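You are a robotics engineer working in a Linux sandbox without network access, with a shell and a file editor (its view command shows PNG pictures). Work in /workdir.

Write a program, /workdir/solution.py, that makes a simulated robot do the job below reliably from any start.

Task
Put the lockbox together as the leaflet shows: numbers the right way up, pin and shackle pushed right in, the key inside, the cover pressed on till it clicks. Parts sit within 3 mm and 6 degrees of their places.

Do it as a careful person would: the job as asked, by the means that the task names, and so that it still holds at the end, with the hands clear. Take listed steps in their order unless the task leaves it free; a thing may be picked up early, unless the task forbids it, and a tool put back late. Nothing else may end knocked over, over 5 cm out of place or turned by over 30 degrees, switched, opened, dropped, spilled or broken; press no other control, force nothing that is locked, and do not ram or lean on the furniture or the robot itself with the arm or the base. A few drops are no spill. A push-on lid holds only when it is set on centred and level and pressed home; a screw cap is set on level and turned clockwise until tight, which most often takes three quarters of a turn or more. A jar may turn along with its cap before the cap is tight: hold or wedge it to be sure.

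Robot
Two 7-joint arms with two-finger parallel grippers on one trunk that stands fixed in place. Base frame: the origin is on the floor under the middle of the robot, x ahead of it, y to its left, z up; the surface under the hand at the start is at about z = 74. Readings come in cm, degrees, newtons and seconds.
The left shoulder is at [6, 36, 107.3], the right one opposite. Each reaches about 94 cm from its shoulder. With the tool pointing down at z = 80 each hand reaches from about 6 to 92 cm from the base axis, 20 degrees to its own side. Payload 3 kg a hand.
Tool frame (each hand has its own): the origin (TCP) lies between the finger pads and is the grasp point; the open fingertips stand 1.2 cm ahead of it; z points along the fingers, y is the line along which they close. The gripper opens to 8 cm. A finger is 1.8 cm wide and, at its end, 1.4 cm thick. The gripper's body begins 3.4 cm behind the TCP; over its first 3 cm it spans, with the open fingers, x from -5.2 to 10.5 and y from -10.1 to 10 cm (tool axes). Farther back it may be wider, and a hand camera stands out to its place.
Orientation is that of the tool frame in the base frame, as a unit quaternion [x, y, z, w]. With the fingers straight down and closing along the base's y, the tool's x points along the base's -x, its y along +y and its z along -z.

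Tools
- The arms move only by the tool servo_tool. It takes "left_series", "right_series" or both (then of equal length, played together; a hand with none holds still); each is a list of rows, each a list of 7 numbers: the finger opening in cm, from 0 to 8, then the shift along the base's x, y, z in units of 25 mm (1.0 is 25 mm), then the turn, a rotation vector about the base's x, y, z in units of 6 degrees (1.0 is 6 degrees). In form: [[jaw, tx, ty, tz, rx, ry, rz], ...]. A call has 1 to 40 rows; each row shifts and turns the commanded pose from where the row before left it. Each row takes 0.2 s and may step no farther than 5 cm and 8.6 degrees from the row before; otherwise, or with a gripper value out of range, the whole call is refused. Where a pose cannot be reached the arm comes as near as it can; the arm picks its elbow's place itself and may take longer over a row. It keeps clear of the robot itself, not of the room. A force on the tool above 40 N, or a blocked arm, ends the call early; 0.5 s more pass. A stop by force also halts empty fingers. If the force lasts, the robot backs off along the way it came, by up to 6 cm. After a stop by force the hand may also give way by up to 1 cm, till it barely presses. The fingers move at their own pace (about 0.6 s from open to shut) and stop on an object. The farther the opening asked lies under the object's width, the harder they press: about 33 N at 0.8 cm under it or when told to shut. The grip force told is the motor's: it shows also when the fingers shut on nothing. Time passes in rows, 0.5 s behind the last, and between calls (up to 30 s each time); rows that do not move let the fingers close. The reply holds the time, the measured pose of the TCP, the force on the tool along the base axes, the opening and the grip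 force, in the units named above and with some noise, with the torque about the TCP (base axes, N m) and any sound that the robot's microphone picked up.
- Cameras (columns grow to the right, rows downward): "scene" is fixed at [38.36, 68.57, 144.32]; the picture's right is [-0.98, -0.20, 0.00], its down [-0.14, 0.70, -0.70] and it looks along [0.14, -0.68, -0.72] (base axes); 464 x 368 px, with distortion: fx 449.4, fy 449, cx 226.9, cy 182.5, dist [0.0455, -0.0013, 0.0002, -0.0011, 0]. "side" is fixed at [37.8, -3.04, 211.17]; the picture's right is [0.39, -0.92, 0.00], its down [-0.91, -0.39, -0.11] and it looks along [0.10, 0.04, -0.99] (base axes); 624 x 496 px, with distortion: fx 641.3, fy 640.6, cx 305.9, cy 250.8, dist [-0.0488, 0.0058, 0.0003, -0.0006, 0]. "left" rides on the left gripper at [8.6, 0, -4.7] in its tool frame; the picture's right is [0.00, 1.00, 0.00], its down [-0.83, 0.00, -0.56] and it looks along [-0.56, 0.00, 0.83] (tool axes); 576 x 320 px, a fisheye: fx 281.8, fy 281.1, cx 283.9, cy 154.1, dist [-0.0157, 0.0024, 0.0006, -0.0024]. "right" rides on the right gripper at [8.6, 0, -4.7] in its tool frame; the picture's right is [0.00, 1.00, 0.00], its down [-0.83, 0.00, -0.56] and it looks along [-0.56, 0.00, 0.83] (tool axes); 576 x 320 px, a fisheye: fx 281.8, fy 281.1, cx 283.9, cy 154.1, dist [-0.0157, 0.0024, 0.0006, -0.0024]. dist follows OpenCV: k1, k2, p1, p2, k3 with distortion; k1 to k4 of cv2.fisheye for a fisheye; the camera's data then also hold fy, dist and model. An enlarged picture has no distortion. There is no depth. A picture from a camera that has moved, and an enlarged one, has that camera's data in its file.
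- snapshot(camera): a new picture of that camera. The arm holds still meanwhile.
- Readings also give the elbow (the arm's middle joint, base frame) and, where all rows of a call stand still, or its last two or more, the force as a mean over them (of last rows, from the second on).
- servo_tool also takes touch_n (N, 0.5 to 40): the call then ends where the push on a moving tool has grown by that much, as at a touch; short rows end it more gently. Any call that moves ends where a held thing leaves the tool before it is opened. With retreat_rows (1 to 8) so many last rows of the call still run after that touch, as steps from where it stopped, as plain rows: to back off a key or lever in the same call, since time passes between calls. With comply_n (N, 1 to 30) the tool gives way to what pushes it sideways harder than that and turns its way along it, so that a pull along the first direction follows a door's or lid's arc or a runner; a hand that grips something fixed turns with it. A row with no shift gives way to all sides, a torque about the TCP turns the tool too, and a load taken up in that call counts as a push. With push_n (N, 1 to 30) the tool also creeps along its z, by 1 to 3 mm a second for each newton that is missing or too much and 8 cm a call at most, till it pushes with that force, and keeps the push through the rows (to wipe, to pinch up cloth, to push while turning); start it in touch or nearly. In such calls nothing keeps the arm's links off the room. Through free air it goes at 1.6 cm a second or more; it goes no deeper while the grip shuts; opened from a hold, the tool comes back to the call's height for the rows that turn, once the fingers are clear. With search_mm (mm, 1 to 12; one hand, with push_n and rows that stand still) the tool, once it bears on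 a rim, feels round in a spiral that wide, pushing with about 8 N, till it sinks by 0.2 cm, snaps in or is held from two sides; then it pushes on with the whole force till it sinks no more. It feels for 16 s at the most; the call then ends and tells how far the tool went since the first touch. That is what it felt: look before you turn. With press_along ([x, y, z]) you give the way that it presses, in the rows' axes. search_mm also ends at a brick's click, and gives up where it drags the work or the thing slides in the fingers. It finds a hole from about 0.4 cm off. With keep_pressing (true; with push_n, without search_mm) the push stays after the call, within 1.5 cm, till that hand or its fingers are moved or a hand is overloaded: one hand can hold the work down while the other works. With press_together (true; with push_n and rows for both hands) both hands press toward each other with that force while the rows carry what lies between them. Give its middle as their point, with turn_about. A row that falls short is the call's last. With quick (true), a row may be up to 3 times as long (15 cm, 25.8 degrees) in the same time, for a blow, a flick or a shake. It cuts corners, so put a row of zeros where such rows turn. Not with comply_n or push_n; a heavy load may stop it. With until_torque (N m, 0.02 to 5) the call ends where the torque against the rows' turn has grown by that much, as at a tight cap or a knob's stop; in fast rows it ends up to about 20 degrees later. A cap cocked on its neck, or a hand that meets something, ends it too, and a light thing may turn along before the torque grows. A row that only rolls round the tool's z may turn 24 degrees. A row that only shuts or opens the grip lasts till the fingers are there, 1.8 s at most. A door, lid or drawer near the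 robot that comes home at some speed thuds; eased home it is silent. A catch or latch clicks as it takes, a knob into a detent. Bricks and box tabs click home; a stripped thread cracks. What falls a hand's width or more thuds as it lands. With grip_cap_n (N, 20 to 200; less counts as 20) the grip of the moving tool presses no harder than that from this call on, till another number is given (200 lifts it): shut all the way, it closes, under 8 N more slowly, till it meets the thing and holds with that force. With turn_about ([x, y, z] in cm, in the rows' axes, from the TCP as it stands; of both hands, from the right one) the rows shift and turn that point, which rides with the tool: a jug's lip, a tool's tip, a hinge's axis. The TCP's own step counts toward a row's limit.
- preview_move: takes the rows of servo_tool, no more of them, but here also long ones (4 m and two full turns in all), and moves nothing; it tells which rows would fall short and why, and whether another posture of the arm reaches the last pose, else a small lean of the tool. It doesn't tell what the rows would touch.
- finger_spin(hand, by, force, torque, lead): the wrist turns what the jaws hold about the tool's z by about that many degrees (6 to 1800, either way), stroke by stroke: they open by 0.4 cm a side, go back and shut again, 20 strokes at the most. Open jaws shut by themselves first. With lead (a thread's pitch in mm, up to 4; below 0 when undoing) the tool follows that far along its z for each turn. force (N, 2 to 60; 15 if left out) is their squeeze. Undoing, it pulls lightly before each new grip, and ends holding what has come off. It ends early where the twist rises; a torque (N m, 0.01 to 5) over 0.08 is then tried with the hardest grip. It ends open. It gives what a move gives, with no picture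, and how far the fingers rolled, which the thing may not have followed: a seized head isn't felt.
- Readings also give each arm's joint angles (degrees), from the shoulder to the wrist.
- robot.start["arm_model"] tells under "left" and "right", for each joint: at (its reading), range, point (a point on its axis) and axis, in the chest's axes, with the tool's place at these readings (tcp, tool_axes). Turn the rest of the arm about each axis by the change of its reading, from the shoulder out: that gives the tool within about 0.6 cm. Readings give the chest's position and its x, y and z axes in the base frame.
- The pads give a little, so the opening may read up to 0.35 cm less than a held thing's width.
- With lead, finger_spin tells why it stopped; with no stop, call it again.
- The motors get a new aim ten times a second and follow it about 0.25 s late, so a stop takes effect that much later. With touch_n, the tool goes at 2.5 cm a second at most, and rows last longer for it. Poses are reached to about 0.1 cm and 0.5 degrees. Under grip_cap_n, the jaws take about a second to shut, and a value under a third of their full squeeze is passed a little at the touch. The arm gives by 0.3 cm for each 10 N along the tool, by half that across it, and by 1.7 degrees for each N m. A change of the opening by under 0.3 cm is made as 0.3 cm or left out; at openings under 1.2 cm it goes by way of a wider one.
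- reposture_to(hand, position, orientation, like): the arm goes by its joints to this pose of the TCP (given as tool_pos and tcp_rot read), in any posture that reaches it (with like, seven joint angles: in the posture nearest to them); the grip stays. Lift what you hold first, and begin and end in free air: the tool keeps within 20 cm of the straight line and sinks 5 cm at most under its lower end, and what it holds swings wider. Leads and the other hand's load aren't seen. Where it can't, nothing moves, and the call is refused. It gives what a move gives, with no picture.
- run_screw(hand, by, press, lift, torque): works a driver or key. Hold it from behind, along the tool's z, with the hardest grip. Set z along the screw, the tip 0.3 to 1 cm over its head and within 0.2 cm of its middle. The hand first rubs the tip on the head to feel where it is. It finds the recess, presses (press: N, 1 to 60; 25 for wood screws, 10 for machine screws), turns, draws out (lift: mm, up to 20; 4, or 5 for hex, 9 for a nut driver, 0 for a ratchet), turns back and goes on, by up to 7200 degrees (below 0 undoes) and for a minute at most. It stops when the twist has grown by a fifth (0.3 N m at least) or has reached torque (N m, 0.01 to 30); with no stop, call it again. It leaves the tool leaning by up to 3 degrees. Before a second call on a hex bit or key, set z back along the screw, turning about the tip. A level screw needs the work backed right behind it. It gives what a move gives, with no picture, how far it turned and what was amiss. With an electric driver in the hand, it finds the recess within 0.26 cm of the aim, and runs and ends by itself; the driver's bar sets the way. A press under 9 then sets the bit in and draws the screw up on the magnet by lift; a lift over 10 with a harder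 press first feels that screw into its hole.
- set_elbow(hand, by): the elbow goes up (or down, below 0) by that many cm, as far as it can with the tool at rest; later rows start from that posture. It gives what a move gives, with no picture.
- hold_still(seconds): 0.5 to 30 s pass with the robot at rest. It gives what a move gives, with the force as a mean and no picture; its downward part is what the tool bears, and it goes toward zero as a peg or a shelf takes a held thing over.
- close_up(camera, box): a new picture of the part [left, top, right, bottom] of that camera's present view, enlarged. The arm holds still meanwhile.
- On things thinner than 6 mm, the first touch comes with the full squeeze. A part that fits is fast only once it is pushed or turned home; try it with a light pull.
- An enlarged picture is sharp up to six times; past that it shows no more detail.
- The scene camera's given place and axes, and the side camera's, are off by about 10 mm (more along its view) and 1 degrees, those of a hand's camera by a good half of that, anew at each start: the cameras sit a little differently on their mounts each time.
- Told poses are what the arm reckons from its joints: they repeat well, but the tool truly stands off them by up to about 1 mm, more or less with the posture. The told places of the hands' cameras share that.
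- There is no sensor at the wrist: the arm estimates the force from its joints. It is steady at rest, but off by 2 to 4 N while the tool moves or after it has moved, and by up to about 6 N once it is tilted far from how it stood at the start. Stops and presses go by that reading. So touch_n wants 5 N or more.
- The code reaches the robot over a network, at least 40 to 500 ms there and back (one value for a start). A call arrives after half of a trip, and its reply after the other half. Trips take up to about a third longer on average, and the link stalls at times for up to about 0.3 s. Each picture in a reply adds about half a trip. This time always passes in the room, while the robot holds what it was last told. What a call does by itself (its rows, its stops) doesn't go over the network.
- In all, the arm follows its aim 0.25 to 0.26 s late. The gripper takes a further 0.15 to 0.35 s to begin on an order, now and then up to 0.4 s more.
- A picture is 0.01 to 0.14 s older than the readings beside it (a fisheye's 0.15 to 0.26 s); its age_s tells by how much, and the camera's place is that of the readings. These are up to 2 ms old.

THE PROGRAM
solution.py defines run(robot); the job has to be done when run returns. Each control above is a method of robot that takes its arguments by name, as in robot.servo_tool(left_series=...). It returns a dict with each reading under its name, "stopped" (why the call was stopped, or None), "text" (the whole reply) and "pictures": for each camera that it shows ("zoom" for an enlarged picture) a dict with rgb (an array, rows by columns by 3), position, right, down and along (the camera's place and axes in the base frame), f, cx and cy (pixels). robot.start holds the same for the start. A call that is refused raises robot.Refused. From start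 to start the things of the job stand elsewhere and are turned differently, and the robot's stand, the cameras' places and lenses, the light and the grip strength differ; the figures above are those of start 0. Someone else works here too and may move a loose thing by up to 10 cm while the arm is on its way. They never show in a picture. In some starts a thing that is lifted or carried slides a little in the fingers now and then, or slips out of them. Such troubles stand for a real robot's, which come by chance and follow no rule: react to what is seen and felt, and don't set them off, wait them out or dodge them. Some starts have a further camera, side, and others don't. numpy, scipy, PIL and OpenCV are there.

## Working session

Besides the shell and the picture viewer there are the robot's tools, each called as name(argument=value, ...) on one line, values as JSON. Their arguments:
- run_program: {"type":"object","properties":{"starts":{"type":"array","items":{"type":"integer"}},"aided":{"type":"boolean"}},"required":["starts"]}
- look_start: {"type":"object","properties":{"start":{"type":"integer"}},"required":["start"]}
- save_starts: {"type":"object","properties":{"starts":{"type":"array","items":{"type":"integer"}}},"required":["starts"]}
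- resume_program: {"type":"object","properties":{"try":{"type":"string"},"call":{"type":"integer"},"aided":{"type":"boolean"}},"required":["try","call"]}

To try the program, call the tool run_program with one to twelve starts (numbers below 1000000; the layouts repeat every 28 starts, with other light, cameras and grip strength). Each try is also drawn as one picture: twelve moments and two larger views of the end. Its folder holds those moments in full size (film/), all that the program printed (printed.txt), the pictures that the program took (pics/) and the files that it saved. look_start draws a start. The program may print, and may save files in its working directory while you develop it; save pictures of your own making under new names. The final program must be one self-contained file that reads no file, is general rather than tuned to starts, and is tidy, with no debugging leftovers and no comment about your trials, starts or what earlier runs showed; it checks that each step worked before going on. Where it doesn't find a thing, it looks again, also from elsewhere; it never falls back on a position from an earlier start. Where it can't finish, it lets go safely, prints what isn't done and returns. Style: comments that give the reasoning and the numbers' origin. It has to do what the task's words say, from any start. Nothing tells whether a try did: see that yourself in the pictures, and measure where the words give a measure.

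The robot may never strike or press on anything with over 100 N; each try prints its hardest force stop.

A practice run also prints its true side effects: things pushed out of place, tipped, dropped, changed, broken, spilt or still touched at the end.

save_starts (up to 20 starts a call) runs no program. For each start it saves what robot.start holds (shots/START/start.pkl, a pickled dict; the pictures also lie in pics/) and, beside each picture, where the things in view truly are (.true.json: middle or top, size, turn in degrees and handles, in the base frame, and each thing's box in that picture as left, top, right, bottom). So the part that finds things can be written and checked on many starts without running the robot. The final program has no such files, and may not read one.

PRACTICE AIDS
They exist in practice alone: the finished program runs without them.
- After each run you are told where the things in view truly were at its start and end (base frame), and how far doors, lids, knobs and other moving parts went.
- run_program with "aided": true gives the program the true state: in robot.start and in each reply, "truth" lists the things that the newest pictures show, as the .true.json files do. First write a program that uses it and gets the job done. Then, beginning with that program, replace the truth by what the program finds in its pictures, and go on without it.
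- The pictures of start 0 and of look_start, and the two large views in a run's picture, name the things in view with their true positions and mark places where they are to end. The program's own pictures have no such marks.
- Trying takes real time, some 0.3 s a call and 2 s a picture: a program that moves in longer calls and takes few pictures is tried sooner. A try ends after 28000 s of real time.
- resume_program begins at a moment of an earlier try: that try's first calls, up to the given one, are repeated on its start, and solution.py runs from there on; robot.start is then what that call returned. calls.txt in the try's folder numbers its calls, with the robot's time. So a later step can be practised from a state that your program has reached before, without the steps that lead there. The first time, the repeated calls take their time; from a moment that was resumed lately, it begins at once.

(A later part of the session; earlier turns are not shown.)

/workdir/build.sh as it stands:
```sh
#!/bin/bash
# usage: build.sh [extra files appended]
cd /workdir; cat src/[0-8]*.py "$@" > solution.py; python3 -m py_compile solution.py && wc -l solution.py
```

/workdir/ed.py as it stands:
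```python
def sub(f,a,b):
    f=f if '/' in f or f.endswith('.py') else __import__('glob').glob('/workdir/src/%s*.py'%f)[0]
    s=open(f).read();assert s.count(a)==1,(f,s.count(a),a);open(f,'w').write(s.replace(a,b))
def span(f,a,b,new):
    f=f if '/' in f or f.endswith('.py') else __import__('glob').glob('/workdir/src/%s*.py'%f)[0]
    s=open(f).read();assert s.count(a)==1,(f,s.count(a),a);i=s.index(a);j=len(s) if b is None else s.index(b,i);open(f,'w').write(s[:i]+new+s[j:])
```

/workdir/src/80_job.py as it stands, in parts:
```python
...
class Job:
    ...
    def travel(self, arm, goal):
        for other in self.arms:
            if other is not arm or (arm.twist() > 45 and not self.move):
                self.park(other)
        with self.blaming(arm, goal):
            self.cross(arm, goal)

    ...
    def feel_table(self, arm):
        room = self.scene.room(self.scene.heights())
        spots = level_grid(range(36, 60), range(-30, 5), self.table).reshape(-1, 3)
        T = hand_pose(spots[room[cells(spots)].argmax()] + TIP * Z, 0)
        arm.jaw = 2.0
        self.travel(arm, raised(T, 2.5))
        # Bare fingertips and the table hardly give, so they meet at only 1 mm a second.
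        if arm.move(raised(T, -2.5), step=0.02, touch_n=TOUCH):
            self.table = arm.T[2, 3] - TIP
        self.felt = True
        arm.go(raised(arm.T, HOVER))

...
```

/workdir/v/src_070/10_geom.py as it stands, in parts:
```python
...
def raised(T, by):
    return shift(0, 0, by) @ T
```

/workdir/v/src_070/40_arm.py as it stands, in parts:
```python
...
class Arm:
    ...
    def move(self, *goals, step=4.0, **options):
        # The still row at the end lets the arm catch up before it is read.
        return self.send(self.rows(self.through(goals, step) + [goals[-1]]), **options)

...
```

run_program(starts=[247,248,249,250,251,252])

```text
start 247: the program ran to its end; ended at 641 s after 439 calls; force stops 0; side effects: none; picture: runs/073_start247/film.png
truly, at the start (base frame, cm): lockbox case middle [65.1, 14.2, 75.9], turned -102.0 degrees; number wheel middle [40.4, 8.1, 75.5], turned -80.0 degrees; number wheel middle [51.6, 17.8, 75.5], turned -99.0 degrees; number wheel middle [45.2, -13.5, 75.5], turned -128.0 degrees; axle pin middle [63.8, -20.2, 74.5], turned 16.0 degrees; steel shackle middle [76.4, -6.7, 76.2], turned -60.0 degrees; door key middle [41.3, 27.7, 74.5], turned -176.0 degrees; lockbox cover middle [65.0, 37.3, 76.5], turned 46.0 degrees; shackle block middle [75.3, -7.3, 74.9], turned -60.0 degrees; wheel holder middle [56.0, -5.0, 74.8], turned -90.0 degrees; cover rest block middle [63.1, 41.4, 75.2], turned -56.0 degrees
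truly, at the end (base frame, cm): lockbox case middle [40.3, -2.2, 75.9], turned 94.0 degrees; number wheel middle [40.0, -0.5, 76.8], turned 94.0 degrees; number wheel middle [40.2, -4.1, 76.9], turned 94.0 degrees; number wheel middle [40.1, -2.2, 76.9], turned 94.0 degrees; axle pin middle [40.0, -1.4, 76.9], turned 94.0 degrees; steel shackle middle [31.9, -2.8, 76.0], turned 94.0 degrees; door key middle [45.3, -1.7, 76.5], turned 91.0 degrees; lockbox cover middle [40.3, -2.2, 77.9], turned 94.0 degrees; cover rest block middle [63.1, 41.4, 75.2], turned -56.0 degrees
the lockbox is together

start 248: the program ran to its end; ended at 769 s after 505 calls; force stops 0; side effects: none; picture: runs/073_start248/film.png
truly, at the start (base frame, cm): lockbox case middle [54.8, 1.9, 75.9], turned 129.0 degrees; number wheel middle [74.5, 8.5, 75.5], turned -174.0 degrees; number wheel middle [47.7, -25.3, 75.5], turned -91.0 degrees; number wheel middle [78.9, -27.2, 75.5], turned 169.0 degrees; axle pin middle [72.2, -39.9, 74.5], turned 166.0 degrees; steel shackle middle [79.3, -18.1, 76.2], turned -116.0 degrees; door key middle [77.0, -3.0, 74.5], turned -48.0 degrees; lockbox cover middle [80.1, 20.2, 76.2], turned -160.0 degrees; cover rest block middle [75.6, 15.2, 75.2], turned -78.0 degrees; wheel holder middle [66.0, -25.0, 74.8], turned -90.0 degrees; leaflet middle [102.9, 1.5, 87.3], turned -93.0 degrees; shackle block middle [78.1, -17.5, 74.9], turned -116.0 degrees
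truly, at the end (base frame, cm): lockbox case middle [55.1, 2.1, 75.9], turned 130.0 degrees; number wheel middle [53.8, 3.3, 76.8], turned 130.0 degrees; number wheel middle [56.1, 0.6, 76.8], turned 130.0 degrees; number wheel middle [54.9, 2.0, 76.8], turned 130.0 degrees; axle pin middle [54.4, 2.6, 76.9], turned 130.0 degrees; steel shackle middle [48.6, -3.3, 76.0], turned 130.0 degrees; door key middle [59.1, 5.4, 76.5], turned 129.0 degrees; lockbox cover middle [55.1, 2.1, 77.9], turned 129.0 degrees
the lockbox is together

start 249: the program ran to its end; ended at 937 s after 590 calls; force stops 0; side effects: none; picture: runs/073_start249/film.png
truly, at the start (base frame, cm): lockbox case middle [74.8, -2.7, 75.9], turned -111.0 degrees; number wheel middle [46.9, -17.9, 75.5], turned -161.0 degrees; number wheel middle [66.8, -15.4, 75.5], turned -90.0 degrees; number wheel middle [52.1, -27.1, 75.5], turned -35.0 degrees; axle pin middle [60.1, -30.8, 75.5], turned -80.0 degrees; steel shackle middle [75.7, -25.1, 76.2], turned -73.0 degrees; door key middle [61.5, 10.5, 74.5], turned -167.0 degrees; lockbox cover middle [69.1, 25.1, 76.6], turned 3.0 degrees; cover rest block middle [68.9, 21.0, 75.2], turned -85.0 degrees; wheel holder middle [62.1, -26.2, 74.8], turned -80.0 degrees; shackle block middle [74.4, -25.5, 74.9], turned -73.0 degrees
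truly, at the end (base frame, cm): lockbox case middle [43.9, -0.1, 75.9], turned -51.0 degrees; number wheel middle [44.1, 0.1, 76.8], turned -51.0 degrees; number wheel middle [45.2, -1.3, 76.8], turned -51.0 degrees; number wheel middle [42.9, 1.5, 76.8], turned -51.0 degrees; axle pin middle [44.6, -0.6, 76.9], turned -52.0 degrees; steel shackle middle [50.5, 5.2, 76.0], turned -51.0 degrees; door key middle [39.9, -3.2, 76.5], turned -52.0 degrees; lockbox cover middle [43.9, -0.1, 77.9], turned -51.0 degrees
the wheel has slid far in the fingers; looking again
the wheel has slid far in the fingers; looking again
the lockbox is together

start 250: the program ran to its end; ended at 915 s after 627 calls; force stops 0; side effects: none; picture: runs/073_start250/film.png
truly, at the start (base frame, cm): lockbox case middle [72.6, 3.6, 75.9], turned -14.0 degrees; number wheel middle [72.6, 22.4, 75.5], turned -151.0 degrees; number wheel middle [60.3, 2.6, 75.5], turned -104.0 degrees; number wheel middle [59.4, 10.7, 75.5], turned -74.0 degrees; axle pin middle [44.9, -15.4, 74.5], turned 161.0 degrees; steel shackle middle [72.7, -14.1, 76.2], turned -95.0 degrees; door key middle [51.0, 26.8, 74.5], turned 62.0 degrees; lockbox cover middle [64.6, 33.5, 76.5], turned 166.0 degrees; cover rest block middle [65.3, 30.8, 75.2], turned -91.0 degrees; wheel holder middle [61.0, -15.0, 74.8], turned -90.0 degrees; shackle block middle [71.4, -14.0, 74.9], turned -95.0 degrees
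truly, at the end (base frame, cm): lockbox case middle [43.9, 0.4, 75.9], turned -157.0 degrees; number wheel middle [42.4, -0.4, 76.8], turned -157.0 degrees; number wheel middle [44.0, 0.3, 76.8], turned -157.0 degrees; number wheel middle [45.6, 1.0, 76.8], turned -157.0 degrees; axle pin middle [43.2, -0.1, 76.9], turned -156.0 degrees; steel shackle middle [47.2, -7.3, 76.0], turned -157.0 degrees; door key middle [41.8, 5.0, 76.5], turned -155.0 degrees; lockbox cover middle [43.9, 0.4, 77.9], turned -157.0 degrees
the left hand has lost what it held; looking again
the right hand has lost what it held; looking again
the lockbox is together

start 251: the program ran to its end; ended at 704 s after 426 calls; force stops 0; side effects: none; picture: runs/073_start251/film.png
truly, at the start (base frame, cm): lockbox case middle [70.7, 11.5, 75.9], turned 116.0 degrees; number wheel middle [49.2, -10.1, 75.5], turned 169.0 degrees; number wheel middle [71.2, -22.4, 75.5], turned -50.0 degrees; number wheel middle [49.0, -17.7, 75.5], turned -60.0 degrees; axle pin middle [61.6, -26.7, 74.5], turned 157.0 degrees; steel shackle middle [73.0, -4.0, 76.2], turned -100.0 degrees; door key middle [56.5, 17.3, 74.5], turned -18.0 degrees; lockbox cover middle [74.2, 38.6, 76.0], turned 96.0 degrees; wheel holder middle [61.0, -15.0, 74.8], turned -90.0 degrees; shackle block middle [71.7, -3.8, 74.9], turned -100.0 degrees; cover rest block middle [74.9, 30.6, 75.2], turned -120.0 degrees
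truly, at the end (base frame, cm): lockbox case middle [43.5, 0.1, 75.9], turned -95.0 degrees; number wheel middle [43.9, 1.9, 76.8], turned -95.0 degrees; number wheel middle [43.6, -1.7, 76.9], turned -95.0 degrees; number wheel middle [43.7, 0.1, 76.8], turned -95.0 degrees; axle pin middle [43.7, -0.8, 76.9], turned -94.0 degrees; steel shackle middle [51.9, -0.6, 76.0], turned -95.0 degrees; door key middle [38.4, 0.5, 76.5], turned -95.0 degrees; lockbox cover middle [43.5, 0.1, 77.9], turned -95.0 degrees
the lockbox is together

start 252: the program ran to its end; ended at 639 s after 478 calls; force stops 1, the hardest at 40 N; side effects: none; picture: runs/073_start252/film.png
truly, at the start (base frame, cm): lockbox case middle [60.7, 0.2, 75.9], turned 89.0 degrees; number wheel middle [49.8, -18.0, 75.5], turned -166.0 degrees; number wheel middle [44.5, -7.4, 75.5], turned -142.0 degrees; number wheel middle [57.9, 15.0, 75.5], turned -71.0 degrees; axle pin middle [59.7, -18.5, 75.5], turned -91.0 degrees; steel shackle middle [76.9, -18.9, 76.2], turned -68.0 degrees; door key middle [45.2, 4.3, 74.5], turned 174.0 degrees; lockbox cover middle [53.1, 33.0, 76.2], turned -178.0 degrees; cover rest block middle [54.1, 27.2, 75.2], turned -91.0 degrees; wheel holder middle [62.6, -14.4, 74.8], turned -91.0 degrees; shackle block middle [75.6, -19.4, 74.9], turned -68.0 degrees
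truly, at the end (base frame, cm): lockbox case middle [33.5, -4.3, 75.9], turned -31.0 degrees; number wheel middle [35.1, -5.1, 76.8], turned -31.0 degrees; number wheel middle [33.6, -4.1, 76.8], turned -31.0 degrees; number wheel middle [32.0, -3.2, 76.8], turned -31.0 degrees; axle pin middle [34.3, -4.6, 76.9], turned -31.0 degrees; steel shackle middle [37.9, 2.9, 76.0], turned -31.0 degrees; door key middle [30.9, -8.7, 76.5], turned -31.0 degrees; lockbox cover middle [33.5, -4.3, 77.9], turned -31.0 degrees; cover rest block middle [54.1, 27.2, 75.2], turned -91.0 degrees
the left hand has lost what it held; looking again
the lockbox is together
```

```bash
cd /workdir; grep -B3 -A1 "40 N" runs/073_start252/dbg.txt | cut -c1-160; grep -B6 "slid far" runs/073_start249/dbg.txt | cut -c1-160; grep -h -B1 "shackle has slid far" runs/07*/dbg.txt | grep held
```

```text
[12] 10s cal left 1.00 [-0.41  0.41  0.21 -0.45 -0.18 -0.05]
[20] 15s cal right 1.00 [-0.27 -0.21  0.45  0.26  0.38  0.07]
[72] 89s    stop stopped in row 5 (right hand): the force on the tool passed its limit at 40 N (the readings are from after the stop); the commanded pose is now
[73] 92s table 74.010 [-0.5 -0.4 -2.3]
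[144] 243s   measure wheel 0.94 [0.01 0.01 0.   0.09]
[146] 246s   lowered [-0.04 -0.01 -0.06] [-2.2  2.1  0.7] rows left None
[147] 246s   measure wheel 0.94 [ 0.   -0.02  0.   -0.36]
[151] 253s   lowered [ 0.01 -0.04  0.01] [-1.1  0.1 -0.8] rows left None
[153] 256s   taken, width 2.97
[158] 267s   held wheel 0.83 [ 0.25  0.02 -0.24 -0.    3.56  0.3 ]
[158] 267s !! the wheel has slid far in the fingers; looking again
--
[284] 461s PLAN wheel 3 : wheel at [ 66.9 -15.4] -90, right arm, cost 0.2 (grip 0 lean 0) 
[286] 465s   lowered [0.01 0.01 0.02] [ 0.5  1.1 -1.3] rows left None
[287] 465s   measure wheel 0.98 [-0.02  0.03  0.02  0.08]
[290] 470s   lowered [-0.01  0.04 -0.07] [-1.3  0.9 -2.1] rows left None
[292] 474s   taken, width 2.97
[297] 483s   held wheel 0.86 [ 0.26  0.   -0.19  0.01  2.68  0.35]
[297] 483s !! the wheel has slid far in the fingers; looking again
[498] 716s   held shackle 0.98 [-0.03  0.04  0.14  3.76  0.12 -0.04]
[412] 682s   held shackle 0.94 [-0.02 -0.06  0.18 -3.95 -1.34 -0.14]
[520] 719s   held shackle 0.87 [-0.01 -0.04  0.11 -3.01 -0.97 -0.1 ]
[285] 403s   held shackle 0.96 [ 0.03 -0.04  0.17 -2.74 -1.01 -0.16]
```

```bash
cd /workdir; for f in runs/0[5-9]*/dbg.txt; do grep -m1 -B1 "s table " $f | tr '\n' ' ' | sed -n 's/.*stopped in row \([0-9]*\).*tool \(passed\|changed\).*table \([0-9.]*\).*/\1 \2 \3/p'; echo; done | grep . | sort -n | awk '{a[$1" "$2]++; t[$1" "$2]=t[$1" "$2]" "substr($3,2,4)} END{for(k in a) print k,a[k],t[k]}' | sort -n
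```

```text
4 changed 2  4.02 4.06
5 changed 3  4.00 4.01 4.03
5 passed 1  4.01
6 changed 2  3.99 4.00
7 changed 1  4.01
7 passed 1  3.99
8 changed 3  4.00 4.00 4.01
8 passed 1  3.97
9 changed 4  3.98 3.98 4.00 4.00
9 passed 1  3.97
10 changed 2  3.98 4.07
10 passed 1  4.00
11 changed 2  4.00 4.02
12 changed 1  4.02
13 changed 5  3.99 4.01 4.01 4.02 4.11
14 changed 6  3.98 3.99 3.99 4.00 4.00 4.01
15 changed 9  3.97 3.97 3.98 4.00 4.00 4.01 4.01 4.01 4.02
16 changed 12  3.96 3.96 3.97 3.97 3.98 3.99 3.99 3.99 4.00 4.01 4.01 4.03
17 changed 5  3.98 3.99 4.00 4.00 4.01
18 changed 2  4.00 4.07
19 changed 1  4.01
20 changed 3  3.94 3.97 3.98
21 changed 1  4.01
23 changed 1  4.01
```

```bash
cd /workdir; python3 - <<'E'
from ed import *
sub('80','''        self.travel(arm, raised(T, 2.5))
        # Bare''','''        self.travel(arm, raised(T, 2))
        # Bare''')
sub('80','''arm.move(raised(T, -2.5), step=0.02''','''arm.move(raised(T, -2), step=0.02''')
E
./build.sh dbg.py
```

```text
2329 solution.py
```

run_program(starts=[253,254,255,256,257,258])

```text
start 253: the program ran to its end; ended at 1086 s after 809 calls; force stops 0; side effects: none; picture: runs/074_start253/film.png
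truly, at the start (base frame, cm): lockbox case middle [69.4, 14.2, 75.9], turned 99.0 degrees; number wheel middle [68.0, 2.6, 75.5], turned -168.0 degrees; number wheel middle [62.6, 4.3, 75.5], turned -151.0 degrees; number wheel middle [71.3, -17.5, 75.5], turned 58.0 degrees; axle pin middle [40.6, -11.6, 74.5], turned 48.0 degrees; steel shackle middle [76.7, -5.0, 76.2], turned -77.0 degrees; door key middle [55.1, 24.1, 74.5], turned -18.0 degrees; lockbox cover middle [52.2, 30.1, 75.6], turned 22.0 degrees; cover rest block middle [67.0, 29.0, 75.2], turned -90.0 degrees; wheel holder middle [61.0, -15.0, 74.8], turned -90.0 degrees; shackle block middle [75.5, -5.3, 74.9], turned -77.0 degrees
truly, at the end (base frame, cm): lockbox case middle [44.3, -0.1, 75.9], turned 99.0 degrees; number wheel middle [43.8, 1.6, 76.8], turned 99.0 degrees; number wheel middle [44.4, -1.9, 76.9], turned 99.0 degrees; number wheel middle [44.1, -0.2, 76.8], turned 99.0 degrees; axle pin middle [44.0, 0.7, 76.9], turned 99.0 degrees; steel shackle middle [36.0, -1.5, 76.0], turned 99.0 degrees; door key middle [49.4, 0.7, 76.5], turned 99.0 degrees; lockbox cover middle [44.3, -0.1, 77.9], turned 99.0 degrees
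the right hand has lost what it held; looking again
the right hand has lost what it held; looking again
the key isn't where it was seen; looking again
the lockbox is together

start 254: the program ran to its end; ended at 577 s after 393 calls; force stops 0; side effects: none; picture: runs/074_start254/film.png
truly, at the start (base frame, cm): lockbox case middle [64.4, 7.2, 75.9], turned -59.0 degrees; number wheel middle [37.1, 3.4, 75.5], turned -150.0 degrees; number wheel middle [50.9, 9.8, 75.5], turned -157.0 degrees; number wheel middle [41.7, -15.0, 75.5], turned 178.0 degrees; axle pin middle [54.8, -28.9, 74.5], turned 93.0 degrees; steel shackle middle [70.5, -12.2, 76.2], turned -99.0 degrees; door key middle [50.3, 16.5, 74.5], turned 67.0 degrees; lockbox cover middle [63.4, 20.9, 75.2], turned 79.0 degrees; wheel holder middle [56.0, -10.0, 74.8], turned -90.0 degrees; cover rest block middle [62.0, 34.0, 75.2], turned -90.0 degrees; shackle block middle [69.2, -12.0, 74.9], turned -99.0 degrees; leaflet middle [88.7, 14.2, 87.3], turned -93.0 degrees
truly, at the end (base frame, cm): lockbox case middle [35.7, -8.1, 75.9], turned -59.0 degrees; number wheel middle [34.9, -6.4, 76.9], turned -59.0 degrees; number wheel middle [36.8, -9.5, 76.8], turned -59.0 degrees; number wheel middle [35.9, -8.0, 76.8], turned -59.0 degrees; axle pin middle [36.4, -8.7, 76.9], turned -59.0 degrees; steel shackle middle [42.9, -3.8, 76.0], turned -59.0 degrees; door key middle [31.5, -10.9, 76.5], turned -58.0 degrees; lockbox cover middle [35.7, -8.1, 77.9], turned -59.0 degrees; cover rest block middle [62.0, 34.0, 75.2], turned -90.0 degrees
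the lockbox is together

start 255: the program ran to its end; ended at 626 s after 421 calls; force stops 0; side effects: none; picture: runs/074_start255/film.png
truly, at the start (base frame, cm): lockbox case middle [78.0, 6.8, 75.9], turned -64.0 degrees; number wheel middle [72.5, 17.1, 75.5], turned 87.0 degrees; number wheel middle [70.8, -25.5, 75.5], turned 99.0 degrees; number wheel middle [53.8, -7.1, 75.5], turned -175.0 degrees; axle pin middle [47.1, -20.7, 74.5], turned 31.0 degrees; steel shackle middle [82.3, -12.4, 76.2], turned -117.0 degrees; door key middle [53.6, 1.4, 74.5], turned -147.0 degrees; lockbox cover middle [69.7, 28.2, 76.4], turned -1.0 degrees; wheel holder middle [66.0, -15.0, 74.8], turned -90.0 degrees; cover rest block middle [74.7, 32.7, 75.2], turned -67.0 degrees; shackle block middle [81.1, -11.8, 74.9], turned -117.0 degrees
truly, at the end (base frame, cm): lockbox case middle [42.0, 0.3, 75.9], turned -154.0 degrees; number wheel middle [40.5, -0.7, 76.9], turned -154.0 degrees; number wheel middle [42.1, 0.1, 76.8], turned -154.0 degrees; number wheel middle [43.7, 0.9, 76.9], turned -154.0 degrees; axle pin middle [41.3, -0.3, 76.9], turned -155.0 degrees; steel shackle middle [45.7, -7.3, 76.0], turned -154.0 degrees; door key middle [39.9, 4.9, 76.5], turned -154.0 degrees; lockbox cover middle [42.0, 0.3, 77.9], turned -154.0 degrees
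the lockbox is together

start 256: the program ran to its end; ended at 795 s after 599 calls; force stops 0; side effects: none; picture: runs/074_start256/film.png
truly, at the start (base frame, cm): lockbox case middle [40.5, -6.0, 75.9], turned 37.0 degrees; number wheel middle [64.5, 6.1, 75.5], turned -132.0 degrees; number wheel middle [43.6, -21.0, 75.5], turned -7.0 degrees; number wheel middle [53.6, -27.7, 75.5], turned 116.0 degrees; axle pin middle [52.9, -16.3, 75.5], turned -82.0 degrees; steel shackle middle [70.7, -8.3, 76.2], turned -91.0 degrees; door key middle [45.3, 14.4, 74.5], turned -152.0 degrees; lockbox cover middle [63.2, 24.6, 76.5], turned 8.0 degrees; wheel holder middle [55.2, -11.8, 74.8], turned -82.0 degrees; shackle block middle [69.3, -8.3, 74.9], turned -91.0 degrees; cover rest block middle [67.7, 26.8, 75.2], turned -96.0 degrees
truly, at the end (base frame, cm): lockbox case middle [40.2, -6.6, 75.9], turned 37.0 degrees; number wheel middle [40.1, -6.5, 76.9], turned 37.0 degrees; number wheel middle [41.5, -5.4, 76.8], turned 37.0 degrees; number wheel middle [38.7, -7.6, 76.8], turned 37.0 degrees; axle pin middle [40.8, -5.9, 76.9], turned 37.0 degrees; steel shackle middle [35.1, 0.1, 76.0], turned 37.0 degrees; door key middle [43.3, -10.7, 76.5], turned 37.0 degrees; lockbox cover middle [40.2, -6.6, 77.9], turned 37.0 degrees
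the right hand has lost what it held; looking again
the right hand has lost what it held; looking again
the lockbox is together

start 257: the program ran to its end; ended at 814 s after 575 calls; force stops 0; side effects: none; picture: runs/074_start257/film.png
truly, at the start (base frame, cm): lockbox case middle [63.2, 16.8, 75.9], turned 180.0 degrees; number wheel middle [61.5, -28.3, 75.5], turned -144.0 degrees; number wheel middle [78.0, -9.3, 75.5], turned 82.0 degrees; number wheel middle [62.1, 5.2, 75.5], turned 179.0 degrees; axle pin middle [52.2, -30.5, 74.5], turned -78.0 degrees; steel shackle middle [88.1, -23.4, 76.2], turned -75.0 degrees; door key middle [76.3, 11.7, 74.5], turned 48.0 degrees; lockbox cover middle [76.6, 26.3, 76.5], turned -86.0 degrees; wheel holder middle [71.0, -20.0, 74.8], turned -90.0 degrees; shackle block middle [86.8, -23.8, 74.9], turned -75.0 degrees; cover rest block middle [76.6, 26.3, 75.2], turned -86.0 degrees
truly, at the end (base frame, cm): lockbox case middle [44.2, 0.2, 75.9], turned 179.0 degrees; number wheel middle [45.9, 0.0, 76.9], turned 179.0 degrees; number wheel middle [42.4, 0.1, 76.8], turned 179.0 degrees; number wheel middle [44.2, 0.0, 76.9], turned 179.0 degrees; axle pin middle [43.3, 0.1, 76.9], turned 178.0 degrees; steel shackle middle [43.9, -8.2, 76.0], turned 179.0 degrees; door key middle [44.3, 5.3, 76.5], turned 179.0 degrees; lockbox cover middle [44.2, 0.2, 77.9], turned 179.0 degrees
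something is in the way of the case; looking again
the shackle isn't where it was seen; looking again
the lockbox is together

start 258: the program ran to its end; ended at 550 s after 395 calls; force stops 0; side effects: none; picture: runs/074_start258/film.png
truly, at the start (base frame, cm): lockbox case middle [75.2, 12.6, 75.9], turned 67.0 degrees; number wheel middle [46.0, -13.4, 75.5], turned 0.0 degrees; number wheel middle [59.9, 21.6, 75.5], turned -146.0 degrees; number wheel middle [76.2, -19.2, 75.5], turned -80.0 degrees; axle pin middle [64.5, -23.9, 74.5], turned 126.0 degrees; steel shackle middle [77.1, -7.7, 76.2], turned -98.0 degrees; door key middle [54.7, 27.9, 74.5], turned -12.0 degrees; lockbox cover middle [66.8, 37.2, 76.3], turned 157.0 degrees; wheel holder middle [61.0, -5.0, 74.8], turned -90.0 degrees; shackle block middle [75.8, -7.5, 74.9], turned -98.0 degrees; cover rest block middle [64.7, 43.7, 75.2], turned -100.0 degrees
truly, at the end (base frame, cm): lockbox case middle [43.6, 0.0, 75.9], turned -52.0 degrees; number wheel middle [43.7, 0.1, 76.8], turned -52.0 degrees; number wheel middle [42.6, 1.6, 76.8], turned -52.0 degrees; number wheel middle [44.9, -1.3, 76.8], turned -52.0 degrees; axle pin middle [44.3, -0.5, 76.9], turned -52.0 degrees; steel shackle middle [50.3, 5.2, 76.0], turned -52.0 degrees; door key middle [39.6, -3.2, 76.5], turned -53.0 degrees; lockbox cover middle [43.6, 0.0, 77.9], turned -52.0 degrees; cover rest block middle [64.7, 43.7, 75.2], turned -100.0 degrees
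the lockbox is together
```

```bash
cd /workdir; grep -B5 -A6 "in the way" runs/074_start257/dbg.txt | cut -c1-190; grep -h -m1 -B1 "s table " runs/074*/dbg.txt | cut -c1-100 | grep stop; grep -B3 -A3 "key isn't" runs/074_start253/dbg.txt runs/072_start246/dbg.txt | cut -c1-200
```

```text
[88] 131s   measure case 1.00 [-0.02  0.02 -0.    0.07]
[92] 137s   lowered [-0.08 -0.01 -0.02] [ 0.  -1.7  1.2] rows left None
[96] 142s   taken, width 7.81
[99] 146s    stop stopped in row 6 (left hand): the force on the tool changed by as much as was asked; the c []
[99] 148s   lowered [-0.01  0.06  3.79] [ 1.5 -2.3 -5.4] rows left None
[99] 148s !! something is in the way of the case; looking again
[103] 158s   lowered [0.   0.01 0.06] [ 1.6 -1.5 -6.2] rows left None
[151] 207s SURVEY case(63.2 16.8 179) cover(76.6 26.4 -86) key(76.2 11.8 49) pin(52.4 -30.6 -78) shackle(88.5 -23.4 -74) wheel(61.6 -28.1 35) wheel(62.2 5.0 0) wheel(78.1 -9.2 84)
[151] 207s PLAN wheel 1 : case at [63.2 16.8] 179, left arm, cost 1.2 (grip 0 lean 0) -> [44.  0.] 179
[160] 235s   measure case 0.99 [ 0.04 -0.05  0.01 -0.15]
[162] 238s   lowered [ 0.12 -0.04 -0.04] [ 1.1 -2.4  2. ] rows left None
[163] 238s   measure case 1.00 [-0.04  0.    0.03  0.04]
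[70] 82s    stop stopped in row 27 (right hand): the force on the tool changed by as much as was ask
[66] 85s    stop stopped in row 30 (right hand): the force on the tool changed by as much as was ask
[77] 89s    stop stopped in row 21 (right hand): the force on the tool changed by as much as was ask
[75] 88s    stop stopped in row 20 (right hand): the force on the tool changed by as much as was ask
[74] 85s    stop stopped in row 35 (right hand): the force on the tool changed by as much as was ask
[73] 83s    stop stopped in row 21 (right hand): the force on the tool changed by as much as was ask
runs/074_start253/dbg.txt-[663] 890s   measure key 0.74 [ 0.04  0.05  0.   -0.12]
runs/074_start253/dbg.txt-[665] 894s   lowered [ 0.03 -0.   -0.01] [1.1 2.1 1.4] rows left None
runs/074_start253/dbg.txt-[666] 894s   measure key 0.00 [-0.33  0.05  0.    0.  ]
runs/074_start253/dbg.txt:[666] 894s !! the key isn't where it was seen; looking again
runs/074_start253/dbg.txt-[724] 961s   measure case 0.99 [-0.08 -0.04  0.07 -0.16]
runs/074_start253/dbg.txt-[725] 961s   digits 0.16
runs/074_start253/dbg.txt-[725] 961s   digits 0.85
--
runs/072_start246/dbg.txt-[575] 757s   measure key 0.75 [ 0.04 -0.06 -0.    1.29]
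runs/072_start246/dbg.txt-[577] 760s   lowered [-0.02 -0.02  0.08] [ 1.1 -1.2 -1.1] rows left None
runs/072_start246/dbg.txt-[578] 760s   measure key 0.00 [-0.42  0.02  0.    2.1 ]
runs/072_start246/dbg.txt:[578] 760s !! the key isn't where it was seen; looking again
runs/072_start246/dbg.txt-[643] 830s   measure case 0.99 [-0.12  0.06  0.06 -0.04]
runs/072_start246/dbg.txt-[644] 830s   measure key 0.08 [-0.48  0.17  0.    7.55]
runs/072_start246/dbg.txt-[644] 830s   review key False 
```

```bash
cd /workdir; ls; cat build.sh; wc -l src/*; ls runs | tail -8
```

```text
__pycache__
base.py
brief.sh
build.sh
c1.py
c2.py
c3.py
c4.py
d1.py
d2.py
d3.py
d4.py
d5.py
d6.py
dbg.py
dev.py
drops.py
e1.py
e2.py
e3.py
e4.py
ed.py
exp.py
exp_a.py
exp_b.py
exp_c.py
exp_d.py
exp_e.py
exp_f.py
exp_g.py
geo0.py
h1.py
lay.py
m0.py
m1.py
m2.py
m3.py
m4.py
m5.py
m6.py
mont.py
ov.py
p1.py
pics
probe.py
q.py
q2.py
reg.py
resume.py
rs.py
runs
s1.py
s2.py
s3.py
s4.py
s5.py
s6.py
shots
show.sh
solution.py
src
st.py
start0
stress.py
stress2.py
stress3.py
stress4.py
t1.py
t2.py
t3.py
t4.py
t5.py
t70.py
t71.py
t72.py
t73.py
t74.py
t75.py
t76.py
t77.py
t78.py
t79.py
t80.py
t81.py
t82.py
t83.py
t84.py
t85.py
t86.py
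t87.py
t88.py
t89.py
t90.py
t91.py
t92.py
t93.py
u1.py
u2.py
u3.py
u4.py
u5.py
u6.py
v
w1.py
x1.py
xlib.py
xr.py
#!/bin/bash
# usage: build.sh [extra files appended]
cd /workdir; cat src/[0-8]*.py "$@" > solution.py; python3 -m py_compile solution.py && wc -l solution.py
    86 src/10_geom.py
   268 src/20_view.py
   229 src/30_parts.py
   189 src/40_arm.py
   301 src/50_find.py
   214 src/60_scene.py
   345 src/70_plan.py
   577 src/80_job.py
  2209 total
073_start251
073_start252
074_start253
074_start254
074_start255
074_start256
074_start257
074_start258
```

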